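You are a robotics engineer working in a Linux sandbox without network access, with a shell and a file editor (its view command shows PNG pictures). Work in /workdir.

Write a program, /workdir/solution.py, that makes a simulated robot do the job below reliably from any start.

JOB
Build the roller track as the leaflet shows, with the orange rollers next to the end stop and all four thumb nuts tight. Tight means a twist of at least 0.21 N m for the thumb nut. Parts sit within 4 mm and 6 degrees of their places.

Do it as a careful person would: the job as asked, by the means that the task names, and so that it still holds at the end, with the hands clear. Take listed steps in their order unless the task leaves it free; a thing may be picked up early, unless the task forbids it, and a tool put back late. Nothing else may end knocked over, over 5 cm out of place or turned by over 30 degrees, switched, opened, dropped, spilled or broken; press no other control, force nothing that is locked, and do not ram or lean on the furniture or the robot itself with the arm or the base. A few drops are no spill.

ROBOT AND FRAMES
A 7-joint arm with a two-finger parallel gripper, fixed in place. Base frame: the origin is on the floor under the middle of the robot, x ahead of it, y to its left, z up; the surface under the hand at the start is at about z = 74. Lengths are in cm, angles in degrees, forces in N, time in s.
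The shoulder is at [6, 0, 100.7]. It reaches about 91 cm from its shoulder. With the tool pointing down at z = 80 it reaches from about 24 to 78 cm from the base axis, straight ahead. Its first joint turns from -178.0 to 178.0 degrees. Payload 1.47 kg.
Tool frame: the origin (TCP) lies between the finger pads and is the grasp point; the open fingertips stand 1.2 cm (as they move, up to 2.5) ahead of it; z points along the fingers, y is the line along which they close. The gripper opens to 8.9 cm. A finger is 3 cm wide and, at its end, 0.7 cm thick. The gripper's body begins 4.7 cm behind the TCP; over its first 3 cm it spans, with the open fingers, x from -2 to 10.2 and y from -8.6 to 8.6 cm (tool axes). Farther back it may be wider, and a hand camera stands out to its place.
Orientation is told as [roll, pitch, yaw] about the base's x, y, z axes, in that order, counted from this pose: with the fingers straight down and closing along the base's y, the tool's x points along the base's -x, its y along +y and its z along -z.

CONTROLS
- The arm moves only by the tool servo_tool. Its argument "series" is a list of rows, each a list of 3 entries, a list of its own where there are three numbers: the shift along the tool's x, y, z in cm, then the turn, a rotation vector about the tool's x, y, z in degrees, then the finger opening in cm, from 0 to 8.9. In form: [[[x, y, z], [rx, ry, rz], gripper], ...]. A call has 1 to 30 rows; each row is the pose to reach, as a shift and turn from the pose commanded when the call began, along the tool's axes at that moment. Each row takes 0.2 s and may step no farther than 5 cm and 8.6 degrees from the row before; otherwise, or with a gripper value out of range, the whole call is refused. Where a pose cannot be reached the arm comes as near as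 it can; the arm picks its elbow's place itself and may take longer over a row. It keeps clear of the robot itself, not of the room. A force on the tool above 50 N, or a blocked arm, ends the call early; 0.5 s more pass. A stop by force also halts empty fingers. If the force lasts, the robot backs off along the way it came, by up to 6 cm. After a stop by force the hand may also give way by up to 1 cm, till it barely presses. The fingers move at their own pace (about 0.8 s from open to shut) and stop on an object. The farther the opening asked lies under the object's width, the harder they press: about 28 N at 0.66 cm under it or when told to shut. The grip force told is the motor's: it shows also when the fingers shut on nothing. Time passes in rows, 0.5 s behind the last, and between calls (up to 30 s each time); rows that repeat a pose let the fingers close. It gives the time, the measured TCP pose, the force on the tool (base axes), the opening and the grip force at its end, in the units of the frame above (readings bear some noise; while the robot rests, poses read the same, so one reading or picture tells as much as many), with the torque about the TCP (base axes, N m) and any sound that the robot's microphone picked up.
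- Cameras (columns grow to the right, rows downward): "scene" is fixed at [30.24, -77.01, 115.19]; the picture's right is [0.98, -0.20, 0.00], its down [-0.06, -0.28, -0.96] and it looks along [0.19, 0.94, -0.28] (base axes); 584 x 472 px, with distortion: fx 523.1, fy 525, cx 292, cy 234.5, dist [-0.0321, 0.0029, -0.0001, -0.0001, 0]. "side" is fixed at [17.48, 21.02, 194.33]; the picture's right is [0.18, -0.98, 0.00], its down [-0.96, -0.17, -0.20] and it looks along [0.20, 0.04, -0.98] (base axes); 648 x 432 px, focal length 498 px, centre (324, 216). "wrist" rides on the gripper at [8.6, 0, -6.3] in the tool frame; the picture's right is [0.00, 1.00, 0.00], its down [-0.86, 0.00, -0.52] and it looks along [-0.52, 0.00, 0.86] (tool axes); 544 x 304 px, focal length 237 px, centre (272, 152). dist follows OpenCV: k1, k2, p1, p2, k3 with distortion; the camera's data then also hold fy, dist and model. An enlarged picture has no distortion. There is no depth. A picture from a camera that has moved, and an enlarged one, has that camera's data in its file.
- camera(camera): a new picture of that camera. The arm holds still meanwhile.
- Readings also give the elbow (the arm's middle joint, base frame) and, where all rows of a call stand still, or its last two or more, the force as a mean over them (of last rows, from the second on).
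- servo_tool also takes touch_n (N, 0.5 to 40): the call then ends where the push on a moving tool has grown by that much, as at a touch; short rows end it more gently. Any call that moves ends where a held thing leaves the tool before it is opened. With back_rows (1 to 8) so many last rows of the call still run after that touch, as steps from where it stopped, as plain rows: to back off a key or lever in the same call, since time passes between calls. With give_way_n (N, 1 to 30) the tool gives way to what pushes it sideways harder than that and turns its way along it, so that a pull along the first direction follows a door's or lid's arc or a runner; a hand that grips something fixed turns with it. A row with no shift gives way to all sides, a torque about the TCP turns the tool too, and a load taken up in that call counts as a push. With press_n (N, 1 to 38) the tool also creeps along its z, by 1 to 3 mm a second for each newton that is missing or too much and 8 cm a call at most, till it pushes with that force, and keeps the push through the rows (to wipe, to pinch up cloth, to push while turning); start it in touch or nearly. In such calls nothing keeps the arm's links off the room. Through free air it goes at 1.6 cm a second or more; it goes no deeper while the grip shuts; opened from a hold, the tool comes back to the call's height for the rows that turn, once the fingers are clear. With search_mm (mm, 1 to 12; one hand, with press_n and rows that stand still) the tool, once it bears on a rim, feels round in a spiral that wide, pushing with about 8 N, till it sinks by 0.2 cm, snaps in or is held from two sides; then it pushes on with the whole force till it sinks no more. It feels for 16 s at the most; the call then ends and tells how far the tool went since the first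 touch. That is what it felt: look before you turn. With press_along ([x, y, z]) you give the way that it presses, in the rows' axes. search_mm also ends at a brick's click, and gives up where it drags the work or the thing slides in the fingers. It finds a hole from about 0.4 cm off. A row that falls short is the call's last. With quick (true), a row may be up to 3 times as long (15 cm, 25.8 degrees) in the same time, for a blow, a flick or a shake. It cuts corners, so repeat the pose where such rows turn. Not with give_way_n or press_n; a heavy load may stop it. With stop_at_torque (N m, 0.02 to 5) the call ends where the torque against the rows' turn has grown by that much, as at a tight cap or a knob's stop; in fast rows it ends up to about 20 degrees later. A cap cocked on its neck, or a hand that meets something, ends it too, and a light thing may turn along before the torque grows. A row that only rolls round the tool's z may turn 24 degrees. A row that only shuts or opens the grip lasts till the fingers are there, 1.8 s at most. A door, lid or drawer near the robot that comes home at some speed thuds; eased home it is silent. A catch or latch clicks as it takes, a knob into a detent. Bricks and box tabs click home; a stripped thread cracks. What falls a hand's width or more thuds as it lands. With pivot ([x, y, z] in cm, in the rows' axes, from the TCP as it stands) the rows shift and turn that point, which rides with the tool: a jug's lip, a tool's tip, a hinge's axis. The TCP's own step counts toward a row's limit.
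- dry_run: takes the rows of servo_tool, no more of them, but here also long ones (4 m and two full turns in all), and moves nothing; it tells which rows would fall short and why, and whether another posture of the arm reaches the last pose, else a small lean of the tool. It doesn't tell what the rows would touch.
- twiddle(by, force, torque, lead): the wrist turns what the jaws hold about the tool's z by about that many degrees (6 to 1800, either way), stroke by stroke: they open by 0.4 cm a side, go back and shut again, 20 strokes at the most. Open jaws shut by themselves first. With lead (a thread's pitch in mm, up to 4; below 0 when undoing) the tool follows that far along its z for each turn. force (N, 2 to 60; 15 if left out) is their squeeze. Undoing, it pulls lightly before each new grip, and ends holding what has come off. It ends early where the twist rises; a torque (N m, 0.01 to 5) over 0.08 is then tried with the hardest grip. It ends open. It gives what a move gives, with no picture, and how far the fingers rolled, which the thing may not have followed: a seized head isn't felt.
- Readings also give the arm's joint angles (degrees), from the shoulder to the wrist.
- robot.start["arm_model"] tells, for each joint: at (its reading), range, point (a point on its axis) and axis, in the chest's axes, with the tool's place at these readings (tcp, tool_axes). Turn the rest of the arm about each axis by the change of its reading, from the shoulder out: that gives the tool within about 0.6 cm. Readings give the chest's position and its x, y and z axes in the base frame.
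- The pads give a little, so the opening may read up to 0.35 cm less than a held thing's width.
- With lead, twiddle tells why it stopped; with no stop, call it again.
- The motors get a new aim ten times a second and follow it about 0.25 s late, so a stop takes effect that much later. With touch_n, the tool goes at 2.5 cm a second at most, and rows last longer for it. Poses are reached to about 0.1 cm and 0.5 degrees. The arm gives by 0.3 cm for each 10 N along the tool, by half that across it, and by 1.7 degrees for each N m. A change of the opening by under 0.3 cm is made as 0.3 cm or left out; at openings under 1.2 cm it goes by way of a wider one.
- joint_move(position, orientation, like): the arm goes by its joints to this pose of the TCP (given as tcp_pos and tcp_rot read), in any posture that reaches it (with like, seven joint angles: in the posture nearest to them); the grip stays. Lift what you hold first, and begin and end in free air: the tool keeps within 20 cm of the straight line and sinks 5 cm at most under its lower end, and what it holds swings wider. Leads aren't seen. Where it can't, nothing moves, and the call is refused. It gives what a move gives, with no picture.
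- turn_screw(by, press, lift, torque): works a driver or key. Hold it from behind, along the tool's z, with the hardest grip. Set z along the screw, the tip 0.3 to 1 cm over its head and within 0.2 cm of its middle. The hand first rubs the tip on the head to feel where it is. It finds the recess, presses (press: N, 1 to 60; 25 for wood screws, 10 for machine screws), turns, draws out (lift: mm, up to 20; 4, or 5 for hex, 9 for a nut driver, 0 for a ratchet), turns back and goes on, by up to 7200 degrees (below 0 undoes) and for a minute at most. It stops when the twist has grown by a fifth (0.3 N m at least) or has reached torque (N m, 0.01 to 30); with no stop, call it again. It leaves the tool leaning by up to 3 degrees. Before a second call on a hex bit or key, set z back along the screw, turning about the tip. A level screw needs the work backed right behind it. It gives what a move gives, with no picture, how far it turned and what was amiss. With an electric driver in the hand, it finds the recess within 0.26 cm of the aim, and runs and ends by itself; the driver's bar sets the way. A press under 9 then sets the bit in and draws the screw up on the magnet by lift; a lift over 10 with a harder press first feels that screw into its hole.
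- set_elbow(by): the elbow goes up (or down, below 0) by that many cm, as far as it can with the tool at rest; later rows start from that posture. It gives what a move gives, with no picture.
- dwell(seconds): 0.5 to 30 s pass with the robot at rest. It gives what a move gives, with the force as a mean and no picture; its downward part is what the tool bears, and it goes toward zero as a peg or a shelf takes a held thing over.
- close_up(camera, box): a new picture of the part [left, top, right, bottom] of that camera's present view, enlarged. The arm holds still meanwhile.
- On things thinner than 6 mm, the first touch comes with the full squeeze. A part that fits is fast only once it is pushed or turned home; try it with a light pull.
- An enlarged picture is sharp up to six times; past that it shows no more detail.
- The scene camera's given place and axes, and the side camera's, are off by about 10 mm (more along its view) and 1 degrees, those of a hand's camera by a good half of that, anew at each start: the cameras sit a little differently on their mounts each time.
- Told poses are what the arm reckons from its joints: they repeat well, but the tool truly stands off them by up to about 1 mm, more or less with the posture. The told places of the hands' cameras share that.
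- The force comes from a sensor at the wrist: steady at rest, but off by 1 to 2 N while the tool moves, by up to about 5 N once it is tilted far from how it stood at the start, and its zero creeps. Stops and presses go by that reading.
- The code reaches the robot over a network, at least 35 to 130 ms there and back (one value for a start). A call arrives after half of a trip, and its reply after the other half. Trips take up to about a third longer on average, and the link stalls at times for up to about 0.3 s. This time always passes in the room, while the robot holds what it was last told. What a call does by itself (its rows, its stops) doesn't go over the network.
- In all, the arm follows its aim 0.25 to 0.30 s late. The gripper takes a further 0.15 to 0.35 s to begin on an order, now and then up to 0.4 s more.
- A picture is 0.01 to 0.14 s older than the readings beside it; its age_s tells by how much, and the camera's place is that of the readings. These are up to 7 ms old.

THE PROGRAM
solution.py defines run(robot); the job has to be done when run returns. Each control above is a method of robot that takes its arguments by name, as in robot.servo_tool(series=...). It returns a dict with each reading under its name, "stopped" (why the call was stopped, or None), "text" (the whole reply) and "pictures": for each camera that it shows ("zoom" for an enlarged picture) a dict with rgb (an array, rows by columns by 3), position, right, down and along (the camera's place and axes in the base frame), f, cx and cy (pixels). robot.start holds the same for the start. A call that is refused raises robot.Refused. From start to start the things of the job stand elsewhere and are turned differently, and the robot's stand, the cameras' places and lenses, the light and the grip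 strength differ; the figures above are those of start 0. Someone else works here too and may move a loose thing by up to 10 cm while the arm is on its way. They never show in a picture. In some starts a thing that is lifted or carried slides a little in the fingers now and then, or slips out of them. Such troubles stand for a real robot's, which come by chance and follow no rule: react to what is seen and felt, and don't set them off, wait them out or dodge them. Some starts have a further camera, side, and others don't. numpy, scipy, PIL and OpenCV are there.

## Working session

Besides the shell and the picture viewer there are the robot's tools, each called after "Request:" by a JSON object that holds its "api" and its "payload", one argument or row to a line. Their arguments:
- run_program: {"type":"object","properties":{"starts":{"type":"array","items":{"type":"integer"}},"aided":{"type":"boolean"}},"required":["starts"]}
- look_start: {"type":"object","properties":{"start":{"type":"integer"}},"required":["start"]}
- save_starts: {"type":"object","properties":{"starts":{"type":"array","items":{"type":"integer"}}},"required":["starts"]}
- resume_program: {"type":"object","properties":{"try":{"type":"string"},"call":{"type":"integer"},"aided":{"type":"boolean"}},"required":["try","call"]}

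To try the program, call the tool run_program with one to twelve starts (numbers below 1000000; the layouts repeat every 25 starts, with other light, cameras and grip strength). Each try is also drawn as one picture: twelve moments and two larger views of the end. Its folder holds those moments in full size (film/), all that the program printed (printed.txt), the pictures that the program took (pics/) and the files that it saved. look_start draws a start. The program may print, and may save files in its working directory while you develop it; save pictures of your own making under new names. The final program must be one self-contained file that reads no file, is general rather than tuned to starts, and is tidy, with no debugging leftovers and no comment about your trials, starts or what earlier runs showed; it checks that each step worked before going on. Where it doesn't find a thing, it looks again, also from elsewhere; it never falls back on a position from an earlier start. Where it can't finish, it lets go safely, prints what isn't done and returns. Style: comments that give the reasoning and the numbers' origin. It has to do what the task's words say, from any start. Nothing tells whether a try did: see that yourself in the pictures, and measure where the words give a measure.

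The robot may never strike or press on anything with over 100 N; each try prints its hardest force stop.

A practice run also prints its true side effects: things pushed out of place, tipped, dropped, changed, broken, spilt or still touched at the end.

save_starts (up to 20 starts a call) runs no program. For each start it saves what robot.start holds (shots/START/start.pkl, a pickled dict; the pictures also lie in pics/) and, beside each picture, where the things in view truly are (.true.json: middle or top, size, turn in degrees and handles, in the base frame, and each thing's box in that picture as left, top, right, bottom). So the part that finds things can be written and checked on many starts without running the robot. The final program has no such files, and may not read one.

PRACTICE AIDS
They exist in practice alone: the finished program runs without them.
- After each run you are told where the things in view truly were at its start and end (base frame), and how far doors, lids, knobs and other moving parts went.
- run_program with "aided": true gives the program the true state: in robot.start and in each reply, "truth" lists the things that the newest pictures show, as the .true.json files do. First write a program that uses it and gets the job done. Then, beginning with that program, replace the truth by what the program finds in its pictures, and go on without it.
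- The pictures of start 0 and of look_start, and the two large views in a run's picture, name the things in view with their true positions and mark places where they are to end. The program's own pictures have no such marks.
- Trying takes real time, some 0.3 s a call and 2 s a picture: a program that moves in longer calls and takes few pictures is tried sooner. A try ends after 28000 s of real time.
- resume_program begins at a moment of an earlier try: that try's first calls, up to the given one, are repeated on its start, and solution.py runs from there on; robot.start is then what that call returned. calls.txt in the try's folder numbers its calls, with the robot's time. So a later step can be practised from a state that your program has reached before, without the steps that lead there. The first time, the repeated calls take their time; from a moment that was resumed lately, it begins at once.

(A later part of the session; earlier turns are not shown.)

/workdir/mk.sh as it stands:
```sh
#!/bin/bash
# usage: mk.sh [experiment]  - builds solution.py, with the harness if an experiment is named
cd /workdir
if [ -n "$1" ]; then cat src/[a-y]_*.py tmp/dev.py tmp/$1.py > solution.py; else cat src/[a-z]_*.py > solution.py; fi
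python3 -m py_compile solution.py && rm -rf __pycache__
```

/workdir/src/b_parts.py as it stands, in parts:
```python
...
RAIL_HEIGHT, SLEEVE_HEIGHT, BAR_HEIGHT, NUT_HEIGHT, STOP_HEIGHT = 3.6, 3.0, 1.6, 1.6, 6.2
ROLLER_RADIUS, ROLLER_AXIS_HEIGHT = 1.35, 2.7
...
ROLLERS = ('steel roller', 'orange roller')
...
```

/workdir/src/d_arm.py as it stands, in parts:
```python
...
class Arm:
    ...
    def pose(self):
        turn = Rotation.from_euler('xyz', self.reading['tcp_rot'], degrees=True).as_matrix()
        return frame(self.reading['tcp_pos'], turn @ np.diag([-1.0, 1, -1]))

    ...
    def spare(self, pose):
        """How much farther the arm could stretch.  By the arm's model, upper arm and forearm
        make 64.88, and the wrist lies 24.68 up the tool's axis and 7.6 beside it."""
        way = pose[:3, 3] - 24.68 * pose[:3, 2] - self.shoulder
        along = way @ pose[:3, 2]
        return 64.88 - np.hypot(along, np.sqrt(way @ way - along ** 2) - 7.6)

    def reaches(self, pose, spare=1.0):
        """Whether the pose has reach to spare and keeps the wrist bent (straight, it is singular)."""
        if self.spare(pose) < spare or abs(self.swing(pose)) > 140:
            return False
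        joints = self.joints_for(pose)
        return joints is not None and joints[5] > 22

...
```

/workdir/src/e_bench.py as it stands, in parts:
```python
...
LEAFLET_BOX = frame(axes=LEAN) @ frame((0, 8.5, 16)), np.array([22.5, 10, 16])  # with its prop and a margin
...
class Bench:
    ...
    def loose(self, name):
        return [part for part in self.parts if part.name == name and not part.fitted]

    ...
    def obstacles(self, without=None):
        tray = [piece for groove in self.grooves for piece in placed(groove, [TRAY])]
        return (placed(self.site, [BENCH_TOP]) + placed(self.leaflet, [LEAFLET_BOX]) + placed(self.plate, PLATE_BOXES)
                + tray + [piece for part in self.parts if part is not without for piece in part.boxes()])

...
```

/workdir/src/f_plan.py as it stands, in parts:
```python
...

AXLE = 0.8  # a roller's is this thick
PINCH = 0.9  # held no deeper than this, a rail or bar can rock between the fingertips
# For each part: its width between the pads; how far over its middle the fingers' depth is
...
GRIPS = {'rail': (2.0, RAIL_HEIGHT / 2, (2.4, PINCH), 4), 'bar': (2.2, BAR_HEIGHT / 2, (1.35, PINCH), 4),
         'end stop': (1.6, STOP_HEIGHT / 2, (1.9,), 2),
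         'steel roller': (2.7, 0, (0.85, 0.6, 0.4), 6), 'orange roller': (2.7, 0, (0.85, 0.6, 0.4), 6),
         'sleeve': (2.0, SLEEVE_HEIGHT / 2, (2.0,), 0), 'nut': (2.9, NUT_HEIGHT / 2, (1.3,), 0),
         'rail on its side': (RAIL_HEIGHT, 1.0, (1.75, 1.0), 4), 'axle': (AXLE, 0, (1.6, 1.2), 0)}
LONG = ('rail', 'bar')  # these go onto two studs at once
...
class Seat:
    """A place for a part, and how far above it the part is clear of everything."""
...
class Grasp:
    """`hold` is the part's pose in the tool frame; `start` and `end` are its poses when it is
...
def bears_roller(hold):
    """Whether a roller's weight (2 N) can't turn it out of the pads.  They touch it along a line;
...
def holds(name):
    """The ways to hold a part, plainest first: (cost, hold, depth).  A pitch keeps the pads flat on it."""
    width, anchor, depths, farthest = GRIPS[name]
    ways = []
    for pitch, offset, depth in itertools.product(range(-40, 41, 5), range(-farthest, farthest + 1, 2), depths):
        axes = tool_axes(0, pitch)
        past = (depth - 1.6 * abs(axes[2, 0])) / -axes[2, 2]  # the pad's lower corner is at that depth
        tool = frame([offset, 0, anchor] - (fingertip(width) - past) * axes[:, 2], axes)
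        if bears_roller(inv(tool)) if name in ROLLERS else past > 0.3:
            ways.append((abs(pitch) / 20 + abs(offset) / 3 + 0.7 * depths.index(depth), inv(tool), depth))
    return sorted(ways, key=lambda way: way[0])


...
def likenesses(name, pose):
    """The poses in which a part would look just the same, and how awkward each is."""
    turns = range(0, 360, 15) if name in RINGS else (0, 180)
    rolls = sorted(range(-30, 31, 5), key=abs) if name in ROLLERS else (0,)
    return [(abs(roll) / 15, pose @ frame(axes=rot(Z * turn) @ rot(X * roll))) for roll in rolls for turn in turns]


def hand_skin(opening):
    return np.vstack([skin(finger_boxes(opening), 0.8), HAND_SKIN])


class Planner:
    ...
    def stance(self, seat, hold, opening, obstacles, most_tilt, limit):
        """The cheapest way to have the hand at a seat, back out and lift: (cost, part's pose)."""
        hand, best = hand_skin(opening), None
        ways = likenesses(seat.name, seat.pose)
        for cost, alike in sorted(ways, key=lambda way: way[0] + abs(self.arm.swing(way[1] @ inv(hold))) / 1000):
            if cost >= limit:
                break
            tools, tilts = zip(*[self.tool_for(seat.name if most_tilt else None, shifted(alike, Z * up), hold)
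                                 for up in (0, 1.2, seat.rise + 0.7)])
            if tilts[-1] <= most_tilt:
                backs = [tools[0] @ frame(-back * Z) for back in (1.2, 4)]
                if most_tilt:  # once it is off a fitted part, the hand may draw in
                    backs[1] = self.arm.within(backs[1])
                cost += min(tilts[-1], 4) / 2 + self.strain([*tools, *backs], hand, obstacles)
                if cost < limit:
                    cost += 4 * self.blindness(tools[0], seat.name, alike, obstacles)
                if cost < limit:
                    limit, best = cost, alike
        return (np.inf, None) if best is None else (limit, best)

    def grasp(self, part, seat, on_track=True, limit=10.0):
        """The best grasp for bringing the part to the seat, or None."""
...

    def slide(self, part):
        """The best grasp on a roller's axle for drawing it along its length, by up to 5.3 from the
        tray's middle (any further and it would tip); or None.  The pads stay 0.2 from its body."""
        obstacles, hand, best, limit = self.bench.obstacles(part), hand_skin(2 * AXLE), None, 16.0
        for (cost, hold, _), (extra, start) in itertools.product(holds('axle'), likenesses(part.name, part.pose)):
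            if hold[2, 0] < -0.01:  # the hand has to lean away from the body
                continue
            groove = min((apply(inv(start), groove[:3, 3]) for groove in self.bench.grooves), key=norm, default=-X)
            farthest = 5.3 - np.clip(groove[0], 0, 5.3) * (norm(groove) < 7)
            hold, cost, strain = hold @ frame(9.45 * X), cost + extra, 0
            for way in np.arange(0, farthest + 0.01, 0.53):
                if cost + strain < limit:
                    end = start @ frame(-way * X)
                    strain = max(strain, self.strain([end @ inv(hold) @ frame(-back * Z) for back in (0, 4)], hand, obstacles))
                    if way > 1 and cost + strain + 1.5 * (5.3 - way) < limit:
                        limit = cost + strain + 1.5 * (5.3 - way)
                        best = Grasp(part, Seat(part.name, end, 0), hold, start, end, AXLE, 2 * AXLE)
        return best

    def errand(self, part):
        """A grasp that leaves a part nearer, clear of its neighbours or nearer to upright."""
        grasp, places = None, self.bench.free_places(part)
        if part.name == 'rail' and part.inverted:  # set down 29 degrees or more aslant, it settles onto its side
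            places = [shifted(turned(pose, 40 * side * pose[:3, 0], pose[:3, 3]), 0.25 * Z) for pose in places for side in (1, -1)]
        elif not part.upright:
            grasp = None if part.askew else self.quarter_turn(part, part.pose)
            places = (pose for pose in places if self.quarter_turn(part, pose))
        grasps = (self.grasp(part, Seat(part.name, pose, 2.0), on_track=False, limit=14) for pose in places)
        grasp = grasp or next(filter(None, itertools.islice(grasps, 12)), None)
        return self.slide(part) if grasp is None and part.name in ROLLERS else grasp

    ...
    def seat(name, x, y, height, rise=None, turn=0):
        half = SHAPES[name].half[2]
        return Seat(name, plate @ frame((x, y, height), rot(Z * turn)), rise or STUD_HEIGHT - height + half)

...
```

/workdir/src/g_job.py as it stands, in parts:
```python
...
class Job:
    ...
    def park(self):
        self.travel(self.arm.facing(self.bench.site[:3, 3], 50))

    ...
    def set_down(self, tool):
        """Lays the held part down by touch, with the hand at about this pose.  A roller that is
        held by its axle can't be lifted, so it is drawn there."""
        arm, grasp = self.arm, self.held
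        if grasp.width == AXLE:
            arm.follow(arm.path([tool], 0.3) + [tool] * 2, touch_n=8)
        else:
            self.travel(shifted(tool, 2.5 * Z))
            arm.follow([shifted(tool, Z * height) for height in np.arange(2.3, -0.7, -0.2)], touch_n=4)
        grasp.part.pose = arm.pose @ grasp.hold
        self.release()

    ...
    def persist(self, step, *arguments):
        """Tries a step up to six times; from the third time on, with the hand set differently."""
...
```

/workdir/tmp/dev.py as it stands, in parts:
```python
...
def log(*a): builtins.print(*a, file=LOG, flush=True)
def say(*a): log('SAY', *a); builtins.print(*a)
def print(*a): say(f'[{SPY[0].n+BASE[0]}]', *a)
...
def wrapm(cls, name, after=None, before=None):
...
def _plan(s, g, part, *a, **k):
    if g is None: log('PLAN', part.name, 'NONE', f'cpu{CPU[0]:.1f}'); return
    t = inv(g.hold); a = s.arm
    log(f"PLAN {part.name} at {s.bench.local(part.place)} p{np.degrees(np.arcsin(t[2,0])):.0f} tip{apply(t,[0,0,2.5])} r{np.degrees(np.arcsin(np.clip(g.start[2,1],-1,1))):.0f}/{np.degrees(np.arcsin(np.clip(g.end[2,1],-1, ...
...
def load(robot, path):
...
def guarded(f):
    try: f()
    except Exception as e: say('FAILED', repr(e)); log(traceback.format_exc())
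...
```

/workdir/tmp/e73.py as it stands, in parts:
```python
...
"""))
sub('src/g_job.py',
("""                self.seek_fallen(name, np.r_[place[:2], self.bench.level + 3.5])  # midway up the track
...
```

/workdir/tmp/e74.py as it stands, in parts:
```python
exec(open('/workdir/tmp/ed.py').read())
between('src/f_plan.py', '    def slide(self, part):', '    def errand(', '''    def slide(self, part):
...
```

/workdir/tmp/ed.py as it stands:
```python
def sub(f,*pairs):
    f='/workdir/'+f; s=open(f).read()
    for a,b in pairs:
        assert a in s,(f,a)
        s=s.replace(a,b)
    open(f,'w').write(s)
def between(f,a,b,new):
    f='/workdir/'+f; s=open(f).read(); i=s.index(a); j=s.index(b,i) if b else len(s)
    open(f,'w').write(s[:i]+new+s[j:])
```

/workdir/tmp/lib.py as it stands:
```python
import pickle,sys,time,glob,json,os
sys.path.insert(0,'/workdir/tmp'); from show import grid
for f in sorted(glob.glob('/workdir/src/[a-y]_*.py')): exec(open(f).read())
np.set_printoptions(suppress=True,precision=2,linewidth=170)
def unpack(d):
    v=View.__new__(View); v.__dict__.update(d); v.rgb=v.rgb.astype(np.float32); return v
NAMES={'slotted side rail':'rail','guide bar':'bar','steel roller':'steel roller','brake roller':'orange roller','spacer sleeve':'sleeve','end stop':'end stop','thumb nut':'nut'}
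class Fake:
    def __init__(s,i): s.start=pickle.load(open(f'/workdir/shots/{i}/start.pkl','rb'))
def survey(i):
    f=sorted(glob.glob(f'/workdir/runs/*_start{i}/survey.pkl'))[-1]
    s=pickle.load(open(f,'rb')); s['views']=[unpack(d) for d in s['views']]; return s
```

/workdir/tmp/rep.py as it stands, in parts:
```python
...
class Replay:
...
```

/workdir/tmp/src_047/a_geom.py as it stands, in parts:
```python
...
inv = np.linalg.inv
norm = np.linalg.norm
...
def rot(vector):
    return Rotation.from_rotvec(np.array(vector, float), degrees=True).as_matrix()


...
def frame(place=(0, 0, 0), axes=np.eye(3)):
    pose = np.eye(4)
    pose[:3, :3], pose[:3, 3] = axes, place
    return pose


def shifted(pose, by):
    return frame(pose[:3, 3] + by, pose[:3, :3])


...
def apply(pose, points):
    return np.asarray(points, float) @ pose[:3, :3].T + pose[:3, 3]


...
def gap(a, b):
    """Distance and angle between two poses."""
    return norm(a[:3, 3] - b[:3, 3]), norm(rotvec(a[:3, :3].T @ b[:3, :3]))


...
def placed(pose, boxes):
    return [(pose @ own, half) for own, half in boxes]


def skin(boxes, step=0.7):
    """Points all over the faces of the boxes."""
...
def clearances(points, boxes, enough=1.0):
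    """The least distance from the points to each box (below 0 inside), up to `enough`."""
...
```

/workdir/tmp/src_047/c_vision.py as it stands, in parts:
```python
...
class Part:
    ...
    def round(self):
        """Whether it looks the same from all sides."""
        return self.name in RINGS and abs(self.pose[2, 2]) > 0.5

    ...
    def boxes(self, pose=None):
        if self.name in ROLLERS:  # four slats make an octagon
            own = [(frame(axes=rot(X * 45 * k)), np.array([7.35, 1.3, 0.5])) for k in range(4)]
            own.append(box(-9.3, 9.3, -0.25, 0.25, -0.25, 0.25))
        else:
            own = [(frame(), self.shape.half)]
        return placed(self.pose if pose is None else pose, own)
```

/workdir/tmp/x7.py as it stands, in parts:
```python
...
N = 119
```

```bash
cd /workdir && cat > tmp/t72.py <<'EOF'
# synthetic far-roller layouts
exec(open('/workdir/tmp/rep.py').read())
import time
from multiprocessing import Pool
def desc(job,g):
    if g is None: return 'NONE'
    t=inv(g.hold); return f"p{np.degrees(np.arcsin(t[2,0])):.0f} x{apply(t,[0,0,2.5])[0]:.0f} r{np.degrees(np.arcsin(np.clip(g.start[2,1],-1,1))):.0f} d{gap(g.start,g.end)[0]:.1f}"
R=Replay('047_start126')
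def make(seed):
    rng=np.random.default_rng(seed)
    while True:
        sh=np.array([rng.choice([-14,-9,-4,1,6]),rng.choice([-52.5,-57.5,-62.5,-67.5]),25.87])
        mid=np.array([rng.uniform(30,38),rng.uniform(-8,3.5),1.35]); h=rng.uniform(-22,25)
        far=mid+rot(Z*h)@(13.5*Y); d=norm((far-sh)[:2])
        if 83.5<d<87.5 and norm(sh[:2])<68: break
    job=R.job(R.states[5][1]); b=job.bench; a=job.arm
    old=b.site; new=frame(a.shoulder-old[:3,:3]@sh,old[:3,:3]); T=new@inv(old)
    for t in b.seats+b.parts: t.pose=T@t.pose
    b.plate=T@b.plate; b.site=new
    lf=(rng.uniform(-10,7),rng.uniform(16,21),rng.uniform(-10,6))
    b.leaflet=new@frame((lf[0],lf[1],-0.8),rot(Z*lf[2]))
    b.grooves=[new@frame(mid,rot(Z*h))@frame((k-2.5)*5.4*Y) for k in range(6)]
    p=b.loose('steel roller')[0]; p.pose=b.grooves[5]
    for o,k in zip(b.loose('orange roller'),(1,4)): o.pose=b.grooves[k]
    return job,p,f'sh{sh[:2]} far{far[:2].round(1)} h{h:.0f} d{d:.1f} leaf{np.round(lf)}'
def one(seed):
    job,p,txt=make(seed); b=job.bench; seat=b.seats[5]; steps=[]; t=time.process_time()
    if clearances(skin(p.boxes()),placed(b.leaflet,[LEAFLET_BOX]),5).min()<0.5: return seed,txt,'overlap'
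    for _ in range(4):
        g=job.planner.grasp(p,seat) or job.planner.errand(p)
        steps.append(('' if g is None else 'IN ' if g.seat is seat else 'SLIDE ' if g.width==AXLE else 'MOVE ')+desc(job,g))
        if g is None or g.width!=AXLE: break
        p.pose=frame(g.end[:3,3],p.pose[:3,:3])
    return seed,txt,' -> '.join(steps),f'{time.process_time()-t:.0f}s'
if __name__=='__main__':
    with Pool(2) as P:
        for x in P.imap(one,eval(sys.argv[1])): print(*x,flush=True)
EOF
time timeout 570 python3 tmp/t72.py "range(30)"
```

```text
0 sh[  1.  -62.5] far[42.5 13.9] h-22 d87.0 leaf[ 5. 16.  2.] NONE 32s
1 sh[ -9.  -57.5] far[34. 15.] h-3 d84.3 leaf[-1. 16.  2.] MOVE p10 x-6 r20 d27.0 22s
2 sh[ -9.  -62.5] far[40.3  6.9] h-19 d85.1 leaf[-5. 19. -1.] SLIDE p-0 x-9 r30 d5.3 -> IN p5 x-4 r30 d34.2 34s
3 sh[ -9.  -57.5] far[38.7 13.5] h-12 d85.5 leaf[ 4. 19.  1.] SLIDE p5 x-9 r25 d5.3 -> IN p10 x-4 r25 d34.5 42s
4 sh[ -4.  -62.5] far[36.2 14.3] h-14 d86.7 leaf[ 5. 19.  4.] NONE 31s
5 sh[  1.  -67.5] far[38.5 11.3] h-9 d87.2 leaf[-9. 18. -3.] NONE 29s
6 sh[ -9.  -57.5] far[32.5 15.4] h8 d83.9 leaf[ 1. 19. -7.] IN p25 x-2 r15 d33.9 11s
7 sh[  6.  -62.5] far[39.8 14.2] h-11 d83.8 leaf[ -5.  20. -10.] SLIDE p-0 x-9 r30 d5.3 -> IN p5 x-4 r25 d35.8 45s
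8 sh[  1.  -67.5] far[34.2 10.5] h-4 d84.8 leaf[-8. 18. -6.] SLIDE p-0 x-9 r30 d4.8 -> IN p10 x-4 r25 d29.3 38s
9 sh[ -4.  -67.5] far[28.9 12. ] h15 d86.0 leaf[ 2. 21.  4.] SLIDE p-0 x-9 r25 d1.1 -> MOVE p15 x-6 r20 d27.0 49s
10 sh[  1.  -67.5] far[38.3  8.1] h-15 d84.3 leaf[-8. 17. -4.] SLIDE p-0 x-9 r30 d5.3 -> IN p5 x-4 r30 d32.3 39s
11 sh[  1.  -67.5] far[34.5  9.7] h2 d84.2 leaf[ 1. 17. -8.] SLIDE p-0 x-9 r25 d5.3 -> IN p10 x-4 r20 d28.6 41s
12 sh[  1.  -62.5] far[33.1 15.3] h19 d84.2 leaf[-9. 21.  0.] IN p25 x-2 r15 d34.4 9s
13 sh[-14.  -52.5] far[42.6 11.6] h-22 d85.5 leaf[ 5. 21. -5.] SLIDE p10 x-9 r25 d4.8 -> IN p-20 x4 r-25 d38.3 34s
14 sh[ -9.  -62.5] far[31.7 14. ] h12 d86.6 leaf[-2. 19.  2.] SLIDE p5 x-9 r25 d3.7 -> IN p15 x-4 r20 d29.0 34s
15 sh[ -4.  -62.5] far[32.5 13.7] h-6 d84.5 leaf[-2. 21.  3.] NONE 30s
16 sh[-14.  -62.5] far[26.  14.9] h18 d87.1 leaf[-9. 20. -7.] NONE 18s
17 sh[  1.  -67.5] far[32.4 11.9] h-5 d85.4 leaf[-6. 18. -3.] SLIDE p-0 x-9 r30 d1.1 -> NONE 50s
18 sh[  6.  -67.5] far[33.3 12.9] h5 d84.9 leaf[-2. 17. -5.] SLIDE p-0 x-9 r25 d5.3 -> IN p5 x-4 r25 d28.6 32s
19 sh[ -4.  -67.5] far[29.1  9.8] h23 d84.0 leaf[-4. 19. -1.] IN p20 x-2 r15 d28.5 8s
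20 sh[ -9.  -57.5] far[38.6 11.3] h-16 d83.7 leaf[ 2. 19. -3.] SLIDE p-0 x-9 r25 d3.7 -> IN p-15 x4 r-20 d35.0 42s
21 sh[ -9.  -62.5] far[34.9 11.8] h-4 d86.3 leaf[-7. 17.  0.] SLIDE p-0 x-9 r30 d3.2 -> IN p15 x-4 r25 d31.8 42s
22 sh[-14.  -57.5] far[33.9 14.7] h17 d86.6 leaf[-9. 19. -0.] IN p40 x-2 r10 d34.8 8s
23 sh[-14.  -62.5] far[39.   6.4] h-17 d86.9 leaf[ 1. 20. -7.] SLIDE p10 x-9 r30 d5.3 -> IN p10 x-4 r30 d32.6 34s
24 sh[  1.  -62.5] far[37.2 13.7] h-3 d84.3 leaf[ 6. 16.  3.] SLIDE p-0 x-9 r30 d2.1 -> IN p10 x-4 r25 d35.6 44s
25 sh[ -4.  -62.5] far[39.3 11.8] h-19 d86.0 leaf[-5. 18. -7.] NONE 27s
26 sh[-14.  -62.5] far[32.1  8.5] h21 d84.6 leaf[-6. 21.  2.] IN p35 x-2 r0 d31.0 8s
27 sh[-14.  -62.5] far[34.1  6.8] h-7 d84.4 leaf[  6.  20. -10.] SLIDE p-0 x-9 r25 d5.3 -> IN p5 x-4 r20 d27.6 38s
28 sh[ -4.  -62.5] far[33.6 15.6] h19 d86.7 leaf[ 7. 18. -5.] overlap
29 sh[  6.  -67.5] far[40.  12.4] h-13 d86.8 leaf[  4.  18. -10.] NONE 28s
real	7m47.451s
user	15m2.705s
sys	0m0.289s
```

```bash
cd /workdir && sed -i 's/rolls = sorted(range(-30, 31, 5), key=abs)/rolls = sorted(range(-45, 46, 5), key=abs)/' src/f_plan.py && time timeout 570 python3 tmp/t72.py "[0,4,5,15,16,17,25,29,9,14]"
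```

```text
0 sh[  1.  -62.5] far[42.5 13.9] h-22 d87.0 leaf[ 5. 16.  2.] SLIDE p5 x-9 r40 d1.6 -> NONE 67s
4 sh[ -4.  -62.5] far[36.2 14.3] h-14 d86.7 leaf[ 5. 19.  4.] SLIDE p5 x-9 r35 d2.6 -> MOVE p-15 x6 r-35 d27.1 59s
5 sh[  1.  -67.5] far[38.5 11.3] h-9 d87.2 leaf[-9. 18. -3.] SLIDE p5 x-9 r35 d5.3 -> IN p5 x-4 r35 d33.2 43s
15 sh[ -4.  -62.5] far[32.5 13.7] h-6 d84.5 leaf[-2. 21.  3.] NONE 40s
16 sh[-14.  -62.5] far[26.  14.9] h18 d87.1 leaf[-9. 20. -7.] NONE 26s
17 sh[  1.  -67.5] far[32.4 11.9] h-5 d85.4 leaf[-6. 18. -3.] SLIDE p-0 x-9 r30 d1.1 -> NONE 63s
25 sh[ -4.  -62.5] far[39.3 11.8] h-19 d86.0 leaf[-5. 18. -7.] SLIDE p5 x-9 r35 d5.3 -> IN p5 x-4 r35 d34.7 50s
29 sh[  6.  -67.5] far[40.  12.4] h-13 d86.8 leaf[  4.  18. -10.] SLIDE p15 x-9 r40 d1.6 -> NONE 67s
9 sh[ -4.  -67.5] far[28.9 12. ] h15 d86.0 leaf[ 2. 21.  4.] SLIDE p-0 x-9 r25 d1.1 -> MOVE p15 x-6 r20 d27.0 56s
14 sh[ -9.  -62.5] far[31.7 14. ] h12 d86.6 leaf[-2. 19.  2.] SLIDE p5 x-9 r25 d3.7 -> IN p15 x-4 r20 d29.0 35s
real	4m32.230s
user	8m27.548s
sys	0m0.165s
```

```bash
cd /workdir && cat > tmp/t73.py <<'EOF'
sys_argv=None
src=open('/workdir/tmp/t72.py').read().split("if __name__")[0]; exec(src)
for seed in (15,16,17,0,29):
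    job,p,txt=make(seed); b=job.bench; a=job.arm; print(seed,txt)
    ob=b.obstacles(p); hand=hand_skin(1.6); n=0
    for cost,hold,d in holds('axle'):
        if hold[2,0]<-0.01: continue
        for extra,start in likenesses(p.name,p.pose):
            h=hold@frame(9.45*X); T=[start@frame(-w*X)@inv(h) for w in (0,1,2,3,4)]
            if a.spare(T[0])<0.3 or a.spare(T[0]@frame(-4*Z))<0.3 or a.spare(T[0])>1.7 or not a.reaches(T[0],0.3) or hold[2,0]>0.3 or d!=1.2: continue
            C=[np.minimum(clearances(apply(t,hand),ob),clearances(apply(t@frame(-4*Z),hand),ob)) for t in T]
            print('  p',round(np.degrees(np.arcsin(hold[2,0]))),'d',d,'r',round(extra*15),'spare',round(a.spare(T[0]),1),[(round(float(c.min()),2),int(c.argmin())) for c in C])
EOF
python3 tmp/t73.py
```

```text
15 sh[ -4.  -62.5] far[32.5 13.7] h-6 d84.5 leaf[-2. 21.  3.]
  p 0 d 1.2 r 25 spare 0.5 [(0.41, 0), (0.1, 4), (-0.06, 4), (-0.04, 4), (-0.08, 4)]
  p 5 d 1.2 r 25 spare 1.0 [(0.15, 4), (-0.05, 4), (0.01, 4), (-0.25, 4), (-0.32, 4)]
  p 10 d 1.2 r 25 spare 1.4 [(-0.01, 4), (-0.06, 4), (-0.34, 4), (-0.32, 4), (-0.25, 4)]
  p 15 d 1.2 r 25 spare 1.6 [(-0.15, 4), (-0.21, 4), (-0.35, 4), (-0.31, 4), (-0.38, 36)]
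16 sh[-14.  -62.5] far[26.  14.9] h18 d87.1 leaf[-9. 20. -7.]
  p 0 d 1.2 r 30 spare 0.6 [(-0.26, 36), (-0.91, 36), (-0.97, 36), (-0.91, 36), (-0.91, 36)]
  p 0 d 1.2 r 35 spare 1.6 [(-0.29, 36), (-0.87, 36), (-0.98, 36), (-0.92, 36), (-0.99, 36)]
  p 5 d 1.2 r 25 spare 0.8 [(-0.41, 36), (-0.93, 36), (-0.95, 36), (-0.92, 36), (-0.99, 36)]
  p 10 d 1.2 r 20 spare 0.9 [(-0.54, 36), (-0.97, 36), (-0.94, 36), (-0.97, 36), (-0.99, 36)]
  p 15 d 1.2 r 15 spare 0.7 [(-0.67, 36), (-0.98, 36), (-0.96, 36), (-0.98, 36), (-0.96, 36)]
17 sh[  1.  -67.5] far[32.4 11.9] h-5 d85.4 leaf[-6. 18. -3.]
  p 0 d 1.2 r 30 spare 0.9 [(0.34, 0), (0.19, 4), (-0.06, 4), (-0.13, 4), (-0.19, 4)]
  p 5 d 1.2 r 30 spare 1.3 [(0.3, 4), (-0.19, 4), (-0.12, 4), (-0.31, 4), (-0.26, 4)]
  p 10 d 1.2 r 30 spare 1.5 [(-0.25, 4), (-0.16, 4), (-0.18, 4), (-0.36, 4), (-0.3, 4)]
  p 15 d 1.2 r 30 spare 1.6 [(-0.17, 4), (-0.17, 4), (-0.23, 4), (-0.31, 4), (-0.49, 36)]
0 sh[  1.  -62.5] far[42.5 13.9] h-22 d87.0 leaf[ 5. 16.  2.]
  p 0 d 1.2 r 40 spare 0.3 [(0.15, 24), (0.15, 24), (0.25, 0), (0.25, 0), (0.25, 0)]
  p 5 d 1.2 r 40 spare 0.4 [(0.25, 0), (0.25, 0), (0.25, 0), (0.25, 0), (0.18, 1)]
29 sh[  6.  -67.5] far[40.  12.4] h-13 d86.8 leaf[  4.  18. -10.]
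  p 15 d 1.2 r 40 spare 0.9 [(0.25, 0), (0.25, 0), (-0.02, 1), (-0.74, 1), (-1.51, 1)]
```

```bash
cd /workdir && grep -n -A14 "^def holds" tmp/src_047/f_plan.py; sed -n 1,12p tmp/src_047/f_plan.py; cat tmp/x7.py; cat src/c_vision.py | sed -n 1,140p
```

```text
46:def holds(name):
47-    """The ways to hold a part, plainest first: (cost, hold, depth).  A pitch keeps the pads flat on it."""
48-    width, anchor, depths, farthest = GRIPS[name]
49-    ways = []
50-    for pitch, offset, depth in itertools.product(range(-40, 41, 5), range(-farthest, farthest + 1, 2), depths):
51-        axes = tool_axes(0, pitch)
52-        past = (depth - 1.6 * abs(axes[2, 0])) / -axes[2, 2]  # the pad's lower corner is at that depth
53-        tool = frame([offset, 0, anchor] - (fingertip(width) - past) * axes[:, 2], axes)
54-        if past > -0.3 + 0.6 * (name not in ROLLERS):
55-            ways.append((abs(pitch) / 20 + abs(offset) / 3 + 0.7 * depths.index(depth), inv(tool), depth))
56-    return sorted(ways, key=lambda way: way[0])
57-
58-
59-def lying_as(part):
60-    return 'rail on its side' if part.name == 'rail' and not (part.upright or part.inverted) else part.name


# ---------------------------------------------------------------- choosing a grasp

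PINCH = 0.9  # held no deeper than this, a rail or bar can rock between the fingertips
# For each part: its width between the pads; how far over its middle the fingers' depth is
# counted from; the depths to try, best first; and how far from its middle it may be held.
GRIPS = {'rail': (2.0, RAIL_HEIGHT / 2, (2.4, PINCH), 4), 'bar': (2.2, BAR_HEIGHT / 2, (1.35, PINCH), 4),
         'end stop': (1.6, STOP_HEIGHT / 2, (1.9,), 2),
         'steel roller': (2.7, 0, (0.85, 0.6, 0.4), 6), 'orange roller': (2.7, 0, (0.85, 0.6, 0.4), 6),
         'sleeve': (2.0, SLEEVE_HEIGHT / 2, (2.0,), 0), 'nut': (2.9, NUT_HEIGHT / 2, (1.3,), 0),
         'rail on its side': (RAIL_HEIGHT, 1.0, (1.75, 1.0), 4)}
def run(robot):
    job = load(robot, '/workdir/runs/047_start126/state_%d.pkl' % N)
    arm, bench = job.arm, job.bench
    def tilt(part):
        arm.close_up(job.load())
        t = min([t for t in SPY[0].truth if NAMES.get(t['name']) == part.name], key=lambda t: norm(np.array(t['centre']) - (arm.pose @ job.held.hold)[:3, 3]))
        return t['tilt'] - 90, round(float((np.array(t['centre']) - (arm.pose @ job.held.hold)[:3, 3])[2]), 2)
    def go():
        for pitch, offset, depth, roll in TESTS:
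            part, views = job.find('steel roller')
            axes = tool_axes(0, pitch); past = (depth - 1.6 * abs(axes[2, 0])) / -axes[2, 2]
            hold = inv(frame([offset, 0, 0] - (fingertip(2.7) - past) * axes[:, 2], axes))
            ways = [part.pose @ frame(axes=rot(Z * t) @ rot(X * r)) for t in (0, 180) for r in (roll, -roll)]
            start = min(ways, key=lambda s: (-round(s[:3, 0] @ bench.site[:3, 0]), -arm.spare(s @ inv(hold))))
            g = Grasp(part, Seat(part.name, start, 2), hold, start, start, 2.7, 3.9)
            out = []
            try: job.pick(g, views)
            except Trouble as e: say(pitch, offset, depth, roll, 'TOUCH', arm.force); job.empty_hand(); continue
            up = shifted(g.taken, 2.5 * Z); arm.move(up, step=2.5); out.append(tilt(part))
            for _ in range(2):
                arm.move(shifted(up, 7 * bench.site[:3, 0] * -1), up, shifted(up, 1.5 * Z), shifted(up, 5 * bench.site[:3, 0] * -1), up, step=2.5); out.append(tilt(part))
            along = np.arange(-7.3, 7.35, 0.1); x, _, z = apply(hold, along[:, None] * X).T; line = along[(abs(x) < 1.65) & (z < fingertip(2.7))]
            say(pitch, offset, depth, roll, f'lever {line.mean():.1f} len {0.1*len(line):.1f} g{arm.reading["grip_force"]}', out)
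            arm.follow([shifted(g.taken, Z * h) for h in np.arange(2.3, -0.1, -0.2)] + [g.taken] * 2, touch_n=6); job.release()
    guarded(go)
TESTS = [(15, -2, 0.4, 15), (40, -0.5, 0.6, 15), (30, 0, 0.4, 10), (15, -4, 0.4, 15), (10, -6, 0.6, 15), (20, -6, 0.6, 15), (25, -4, 0.6, 0), (25, -4, 0.6, 15), (30, -6, 0.6, 15)]
N = 119

# ---------------------------------------------------------------- seeing

class View:
    """An enlarged wrist picture (these have no distortion) and where it was taken."""

    def __init__(self, picture, mount, tool_to_camera, opening):
        self.rgb = picture['rgb'].astype(np.float32)
        self.size = np.array(self.rgb.shape[1::-1])
        self.focal = picture['f']
        self.centre = np.array([picture['cx'], picture['cy']]) - 0.5  # told from the pixel's corner
        self.told = camera_pose(picture)
        self.tool = self.told @ inv(tool_to_camera)
        self.fingers = placed(self.tool, finger_boxes(opening))
        self.correct(mount)

    def correct(self, mount):
        self.pose = self.told @ mount
        self.eye = self.pose[:3, 3]

    def project(self, points):
        local = (points - self.eye) @ self.pose[:3, :3]
        return self.centre + self.focal * local[..., :2] / np.maximum(local[..., 2:], 0.1)

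    def inside(self, pixels, margin=0):
        return ((pixels > margin) & (pixels < self.size - 1 - margin)).all(-1)

    def shows(self, points, screens=()):
        return self.inside(self.project(points), 8) & ~hidden(points, self.eye, self.fingers + list(screens))

    def edges(self, shape, pose, screens):
        """The shape's edge points in this picture: in its own frame, in pixels, the
        normals in the picture and the pixels per cm there."""
        own, tangents = shape.edges(pose, self.eye, self.fingers + list(screens))
        points = apply(pose, own)
        pixels = self.project(points)
        way = unit(self.project(apply(pose, own + 0.01 * tangents)) - pixels)
        scale = self.focal / np.maximum((points - self.eye) @ self.pose[:3, 2], 0.1)
        keep = self.inside(pixels, 4)
        return own[keep], pixels[keep], way[keep, ::-1] * [1, -1], scale[keep]

    def layers(self, shape):
        """The picture in which a shape's edges are sought.  Bright steel has strong highlights
        and a faint outline, but it stands out from the wood by having no tint."""
        if not shape.shiny:
            return self.rgb
        tint = (self.rgb[..., 0] - self.rgb[..., 2]) / (self.rgb.max(2) + 20)
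        return np.dstack([0.5 * self.rgb, 300 * tint]).astype(np.float32)

    def nearest_edges(self, layers, pixels, normals, span):
        """The sharpest change of colour along each normal, nearer ones preferred, and
        whether it stands out from the grain (about 1 level a pixel)."""
        steps = np.arange(-span - 2, span + 2.1, 0.5)
        at = (pixels[:, None] + steps[:, None] * normals[:, None]).astype(np.float32)
        along = (normals[:, None, ::-1] * [1, -1]).astype(np.float32)
        profile = sum(cv2.remap(layers, at + k * along, None, cv2.INTER_LINEAR,
                                borderMode=cv2.BORDER_REPLICATE) for k in (-1.5, 0, 1.5)) / 3
        slope = 2 * norm(gaussian_filter1d(profile, 2, axis=1, order=1, mode='nearest'), axis=2)
        peak = (slope >= np.roll(slope, 1, 1)) & (slope > np.roll(slope, -1, 1)) & (abs(steps) <= span)
        merit = peak * np.sqrt(slope) * np.exp(-(steps / span) ** 2)
        best, row = np.clip(merit.argmax(1), 1, len(steps) - 2), np.arange(len(pixels))
        a, b, c = slope[row, best - 1], slope[row, best], slope[row, best + 1]
        offset = steps[best] + 0.25 * np.clip((a - c) / np.minimum(a - 2 * b + c, -1e-6), -1, 1)
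        return pixels + offset[:, None] * normals, peak[row, best] & (b > 2.5)


def camera_pose(picture):
    axes = np.array([picture['right'], picture['down'], picture['along']], float).T
    return frame(picture['position'], Rotation.from_matrix(axes).as_matrix())


class Matches:
    """Edge points of a shape paired with the edges found near them in one view."""

    def __init__(self, view, shape, pose, span, screens=()):
        own, pixels, normals, scale = view.edges(shape, pose, screens)
        self.view, self.expected, found = view, len(own), np.zeros(len(own), bool)
        if len(own):
            pixels, found = view.nearest_edges(view.layers(shape), pixels, normals, max(2.5, span * np.median(scale)))
        self.own, self.pixels, self.normals, self.scale = own[found], pixels[found], normals[found], scale[found]

    def misses(self, pose):
        """How far, in cm, the model's edges lie from those found."""
        return ((self.view.project(apply(pose, self.own)) - self.pixels) * self.normals).sum(1) / self.scale


def varied(pose, axes, change):
    """The pose after a shift along and a turn about the given axes (six numbers)."""
    return frame(pose[:3, 3] + axes @ change[:3], rot(axes @ change[3:]) @ pose[:3, :3])


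def search(shape, pose, views, spans, axes=np.eye(3), screens=(), step=0.12):
    """The pose on a grid (within +-spans) whose edges lie best on the pictures' edges."""
    lever = np.radians(max(shape.half.max() * 0.7, 2.0))
    counts = np.ceil(np.array(spans) * np.repeat([1, lever], 3) / step).astype(int)
    ranges = [np.linspace(-s, s, 2 * n + 1) for s, n in zip(spans, counts)]
    shifts, turns = (np.array(list(itertools.product(*r))) for r in (ranges[:3], ranges[3:]))
    score = np.zeros((len(turns), len(shifts)))
    for view in views:
        own, _, normals, scale = view.edges(shape, pose, screens)
        if len(own) < 5:
            continue
        shrink = min(1.0, 1.5 / (step * np.median(scale)))  # a grid step becomes 1.5 pixels
        small = cv2.resize(view.layers(shape), None, fx=shrink, fy=shrink, interpolation=cv2.INTER_AREA)
        small = cv2.GaussianBlur(small, (0, 0), 0.7)
        dx, dy = (cv2.Sobel(small, -1, *order) / 8 for order in ((1, 0), (0, 1)))
        # Edge strength across 12 directions, levelled so that a faint edge counts too.
        strength = np.stack([norm(dx * np.cos(a) + dy * np.sin(a), axis=2) for a in np.arange(12) * np.pi / 12])
        strength = np.pad(strength / (strength + 8), ((0, 0), (1, 1), (1, 1)), constant_values=0.2)
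        direction = np.round(np.arctan2(normals[:, 1], normals[:, 0]) * 12 / np.pi).astype(int) % 12
        for k, turn in enumerate(turns):
            points = apply(varied(pose, axes, np.r_[0, 0, 0, turn]), own) + (shifts @ axes.T)[:, None]
            at = np.clip((view.project(points) + 0.5) * shrink + 1, 0, np.array(strength.shape[:0:-1]) - 1).astype(int)
            score[k] += strength[direction, at[..., 1], at[..., 0]].sum(1)
    # Where the pictures cannot tell, the pose stays as it was.
    score *= 1 - 0.01 * norm(shifts, axis=1) - 0.01 * lever * norm(turns, axis=1)[:, None]
    if not score.any():
        return pose
    k, j = np.unravel_index(score.argmax(), score.shape)
    return varied(pose, axes, np.r_[shifts[j], turns[k]])


def refine(shape, pose, views, leeway, axes=np.eye(3), screens=()):
    """Fits the edges to a fraction of a pixel.  `leeway` tells how far each of the six
    freedoms may plausibly be off (0: not at all).  Gives the pose and the share of its
    edge points that were found where it puts them."""
    leeway, first = np.array(leeway, float), pose
    free = np.eye(6)[leeway > 0] * leeway
    change, blur = np.zeros(len(free)), 0.09 if shape.shiny else 0.04
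    for span in np.array([0.16, 0.08, 0.03]) + blur:
        matches = [Matches(view, shape, pose, span, screens) for view in views]

        def misses(values):
            trial = varied(first, axes, values @ free)
            return np.concatenate([m.misses(trial) for m in matches] + [0.03 * values])

        change = least_squares(misses, change, loss='cauchy', f_scale=span / 3, max_nfev=15).x
        pose = varied(first, axes, change @ free)
    good = sum((abs(m.misses(pose)) < np.maximum(blur, 0.9 / m.scale)).sum() for m in matches)
    return pose, good / max(sum(m.expected for m in matches), 25)
```

```bash
cd /workdir && cp -r src tmp/src_axle && cat > tmp/e75.py <<'EOF'
exec(open('/workdir/tmp/ed.py').read())
sub('src/f_plan.py',
 ("AXLE = 0.8  # a roller's is this thick\n", ""),
 (", 'axle': (AXLE, 0, (1.6, 1.2), 0)}", "}"),
 ("if bears_roller(inv(tool)) if name in ROLLERS else past > 0.3:", "if past > (-0.3 if name in ROLLERS else 0.3):  # the pad's middle line has to get about that far"),
 ("""            if cost >= limit:
                break
            most_tilt""", """            if cost >= limit:
                break
            if part.name in ROLLERS and not bears_roller(hold):
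                continue
            most_tilt"""))
between('src/f_plan.py', '    def slide(self, part):', '    def errand(', '''    def slide(self, part):
        """The best grasp for drawing a roller nearer along its length, or None.  The tray bears its
        weight up to 5.3 from the middle, so any hold will do."""
        obstacles, width, best, limit = self.bench.obstacles(part), 2 * ROLLER_RADIUS, None, 16.0
        hand, nearer = hand_skin(width + 0.6), part.pose[:3, 0] * np.sign(part.pose[:3, 0] @ (self.arm.shoulder - part.place))
        groove = min(self.bench.grooves, key=lambda groove: gap(groove, part.pose)[0], default=part.pose)
        farthest = 5.3 - np.clip((part.pose - groove)[:3, 3] @ nearer, 0, 5.3)
        for (cost, hold, _), (extra, start) in itertools.product(holds(part.name), likenesses(part.name, part.pose)):
            strain = 0
            for way in np.arange(0, farthest + 0.01, 0.53):
                if cost + extra + strain + 1.5 * (5.3 - farthest) < limit:
                    end = shifted(start, way * nearer)
                    strain = max(strain, self.strain([end @ inv(hold) @ frame(-back * Z) for back in (0, 4)], hand, obstacles))
                    total = cost + extra + strain + 1.5 * (5.3 - way)
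                    if way > 1 and total < limit:
                        limit, best = total, Grasp(part, Seat(part.name, end, 0), hold, start, end, width, width + 0.6)
        return best

''')
sub('src/g_job.py', ("if grasp.width == AXLE:", "if grasp.seat.rise == 0:"))
EOF
python3 tmp/e75.py; sed -i 's/if g.width==AXLE else/if g.seat.rise==0 else/; s/g.width!=AXLE/g.seat.rise!=0/; s/for _ in range(4):/for _ in range(6):/' tmp/t72.py; sed -i 's/if g.width==AXLE else/if g.seat.rise==0 else/' tmp/t69.py;  time timeout 570 python3 tmp/t72.py "[0,4,5,15,16,17,25,29,9,14,2,7]"
```

```text
0 sh[  1.  -62.5] far[42.5 13.9] h-22 d87.0 leaf[ 5. 16.  2.] NONE 23s
4 sh[ -4.  -62.5] far[36.2 14.3] h-14 d86.7 leaf[ 5. 19.  4.] NONE 25s
5 sh[  1.  -67.5] far[38.5 11.3] h-9 d87.2 leaf[-9. 18. -3.] NONE 22s
15 sh[ -4.  -62.5] far[32.5 13.7] h-6 d84.5 leaf[-2. 21.  3.] SLIDE p-10 x6 r-25 d4.2 -> IN p10 x-2 r25 d29.6 40s
16 sh[-14.  -62.5] far[26.  14.9] h18 d87.1 leaf[-9. 20. -7.] NONE 20s
17 sh[  1.  -67.5] far[32.4 11.9] h-5 d85.4 leaf[-6. 18. -3.] NONE 24s
25 sh[ -4.  -62.5] far[39.3 11.8] h-19 d86.0 leaf[-5. 18. -7.] NONE 29s
29 sh[  6.  -67.5] far[40.  12.4] h-13 d86.8 leaf[  4.  18. -10.] NONE 25s
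9 sh[ -4.  -67.5] far[28.9 12. ] h15 d86.0 leaf[ 2. 21.  4.] SLIDE p10 x-6 r25 d3.7 -> IN p15 x-4 r20 d25.6 33s
14 sh[ -9.  -62.5] far[31.7 14. ] h12 d86.6 leaf[-2. 19.  2.] SLIDE p15 x-6 r25 d5.3 -> IN p5 x-4 r25 d27.4 29s
2 sh[ -9.  -62.5] far[40.3  6.9] h-19 d85.1 leaf[-5. 19. -1.] SLIDE p20 x-6 r30 d5.3 -> IN p5 x-4 r30 d34.2 32s
7 sh[  6.  -62.5] far[39.8 14.2] h-11 d83.8 leaf[ -5.  20. -10.] SLIDE p15 x-6 r25 d5.3 -> IN p5 x-4 r25 d35.8 41s
real	3m6.351s
user	5m44.674s
sys	0m0.120s
```

```bash
cd /workdir && cat > tmp/e76.py <<'EOF'
exec(open('/workdir/tmp/ed.py').read())
sub('src/f_plan.py',
 ("'rail on its side': (RAIL_HEIGHT, 1.0, (1.75, 1.0), 4)}", "'rail on its side': (RAIL_HEIGHT, 1.0, (1.75, 1.0), 4), 'axle': (0.8, 0, (1.6, 1.2), 0)}"))
between('src/f_plan.py', '    def slide(self, part):', '    def errand(', '''    def slide(self, part):
        """The best grasp for drawing a roller nearer along its length, or None.  Up to 5.3 from its
        middle the tray bears the weight, so any hold will do, even on the axle, 0.5 from the body."""
        obstacles, best, limit = self.bench.obstacles(part), None, 16.0
        nearer = part.pose[:3, 0] * np.sign(part.pose[:3, 0] @ (self.arm.shoulder - part.place))
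        groove = min(self.bench.grooves, key=lambda groove: gap(groove, part.pose)[0], default=part.pose)
        drawn = np.clip((part.pose - groove)[:3, 3] @ nearer, 0, 5.3)
        on_axle = [(cost + 2.5, hold @ frame(9.4 * X), depth) for cost, hold, depth in holds('axle')
                   if hold[2, 0] > -0.01]  # the hand must not lean over the body
        for width, ways in ((GRIPS[part.name][0], holds(part.name)), (GRIPS['axle'][0], on_axle)):
            hand = hand_skin(width + 0.7)
            for (cost, hold, _), (extra, start) in itertools.product(ways, likenesses(part.name, part.pose)):
                strain = 0
                for way in np.arange(0, 5.31 - drawn, 0.53):
                    if cost + extra + strain + 1.5 * drawn >= limit:
                        break
                    end = shifted(start, way * nearer)
                    tool = end @ inv(hold)
                    strain = max(strain, self.strain([tool, tool @ frame(-4 * Z)], hand, obstacles))
                    total = cost + extra + strain + 1.5 * (5.3 - way)
                    if way > 1 and total < limit:
                        limit, best = total, Grasp(part, Seat(part.name, end, 0), hold, start, end, width, width + 0.7)
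        return best

''')
sub('src/g_job.py', ("""A roller that is
        held by its axle can't be lifted, so it is drawn there.""", """A roller that
        can't be lifted is drawn there."""))
EOF
python3 tmp/e76.py; time timeout 570 python3 tmp/t72.py "[0,4,5,15,16,17,25,29,9,14]"
```

```text
0 sh[  1.  -62.5] far[42.5 13.9] h-22 d87.0 leaf[ 5. 16.  2.] SLIDE p5 x-9 r40 d1.6 -> NONE 48s
4 sh[ -4.  -62.5] far[36.2 14.3] h-14 d86.7 leaf[ 5. 19.  4.] SLIDE p5 x-9 r35 d2.6 -> MOVE p-15 x6 r-35 d27.1 38s
5 sh[  1.  -67.5] far[38.5 11.3] h-9 d87.2 leaf[-9. 18. -3.] SLIDE p5 x-9 r35 d5.3 -> IN p5 x-4 r35 d33.2 30s
15 sh[ -4.  -62.5] far[32.5 13.7] h-6 d84.5 leaf[-2. 21.  3.] SLIDE p-10 x6 r-25 d4.2 -> IN p10 x-2 r25 d29.6 42s
16 sh[-14.  -62.5] far[26.  14.9] h18 d87.1 leaf[-9. 20. -7.] NONE 21s
17 sh[  1.  -67.5] far[32.4 11.9] h-5 d85.4 leaf[-6. 18. -3.] SLIDE p-0 x-9 r30 d1.1 -> SLIDE p10 x-6 r30 d1.6 -> MOVE p10 x-6 r30 d16.4 75s
25 sh[ -4.  -62.5] far[39.3 11.8] h-19 d86.0 leaf[-5. 18. -7.] SLIDE p5 x-9 r35 d5.3 -> IN p5 x-4 r35 d34.7 43s
29 sh[  6.  -67.5] far[40.  12.4] h-13 d86.8 leaf[  4.  18. -10.] SLIDE p15 x-9 r40 d1.6 -> NONE 56s
9 sh[ -4.  -67.5] far[28.9 12. ] h15 d86.0 leaf[ 2. 21.  4.] SLIDE p10 x-6 r25 d3.7 -> IN p15 x-4 r20 d25.6 38s
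14 sh[ -9.  -62.5] far[31.7 14. ] h12 d86.6 leaf[-2. 19.  2.] SLIDE p15 x-6 r25 d5.3 -> IN p5 x-4 r25 d27.4 31s
real	3m41.139s
user	7m1.645s
sys	0m0.123s
```

```bash
cd /workdir && grep -n "STATE" runs/047_start133/log.txt | sed -n 6p; grep -n "STATE" runs/047_start126/log.txt | sed -n 6p; N=$(grep "STATE" runs/047_start133/log.txt | sed -n 6p | cut -d' ' -f2); cat > tmp/x8.py <<EOF
def run(robot):
    job = load(robot, '/workdir/runs/047_start133/state_$N.pkl')
    def go():
        job.persist(job.complete, job.bench.seats[5]); say('IN')
    guarded(go); job.park()
EOF
cat >> tmp/dev.py <<'EOF'
def _slide(s, g, part):
    if g is None: log('SLIDE NONE', f'cpu{CPU[0]:.1f}'); return
    _plan(s, g, part); log('SLIDE', g.width, round(gap(g.start, g.end)[0], 1))
wrapm(Planner, 'slide', _slide)
EOF
./mk.sh x8; echo $N
```

```text
142:STATE 174
147:STATE 179
174
```

Request:
{"api": "resume_program", "payload": {
  "try": "047_start133",
  "call": 174,
  "aided": true
}}

```text
start 133: the program ran to its end; ended at 420 s after 39 calls; force stops 0; side effects: none; picture: runs/050_start133/film.png
truly, at the start (base frame, cm): slotted side rail middle [58.9, 24.7, 75.8], turned 178.0 degrees; guide bar middle [64.2, 35.4, 74.8], turned 1.0 degrees; slotted side rail middle [68.5, 29.6, 75.8], turned 2.0 degrees; guide bar middle [57.9, 40.7, 74.8], turned 1.0 degrees; steel roller middle [53.2, -33.7, 76.2], turned 180.0 degrees; steel roller middle [63.8, -35.7, 76.2], turned 180.0 degrees; steel roller middle [69.1, -36.7, 76.2], turned 180.0 degrees; steel roller middle [79.7, -38.7, 76.2], turned 180.0 degrees; brake roller middle [58.5, -34.7, 76.2], turned 180.0 degrees; brake roller middle [74.4, -37.7, 76.2], turned 180.0 degrees; spacer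 sleeve middle [47.3, 46.3, 75.5], turned 41.0 degrees; spacer sleeve middle [49.6, -2.7, 75.5], turned 48.0 degrees; spacer sleeve middle [45.2, -11.2, 75.5], turned 55.0 degrees; spacer sleeve middle [55.3, -20.1, 75.5], turned -76.0 degrees; end stop middle [41.1, -26.4, 77.1], turned 147.0 degrees; thumb nut middle [39.8, 19.1, 74.8], turned -79.0 degrees
truly, at the end (base frame, cm): slotted side rail middle [72.1, 1.0, 76.6], turned -90.0 degrees; guide bar middle [64.2, 35.4, 74.8], turned 1.0 degrees; slotted side rail middle [55.1, 1.0, 76.6], turned 90.0 degrees; guide bar middle [57.9, 40.7, 74.8], turned 1.0 degrees; steel roller middle [63.7, 12.5, 77.5], turned -90.0 degrees; steel roller middle [63.7, 7.9, 77.5], turned -90.0 degrees; steel roller middle [63.6, 3.3, 77.5], turned -90.0 degrees; steel roller middle [63.6, -1.4, 77.5], turned -90.0 degrees; brake roller middle [58.5, -34.7, 76.2], turned 12.0 degrees; brake roller middle [74.4, -37.7, 76.2], turned 12.0 degrees; spacer sleeve middle [47.3, 46.3, 75.5], turned 41.0 degrees; spacer sleeve middle [49.6, -2.7, 75.5], turned 48.0 degrees; spacer sleeve middle [45.2, -11.2, 75.5], turned 55.0 degrees; spacer sleeve middle [55.3, -20.1, 75.5], turned -76.0 degrees; end stop middle [41.1, -26.4, 77.1], turned 147.0 degrees; thumb nut middle [39.8, 19.1, 74.8], turned -79.0 degrees
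IN
```

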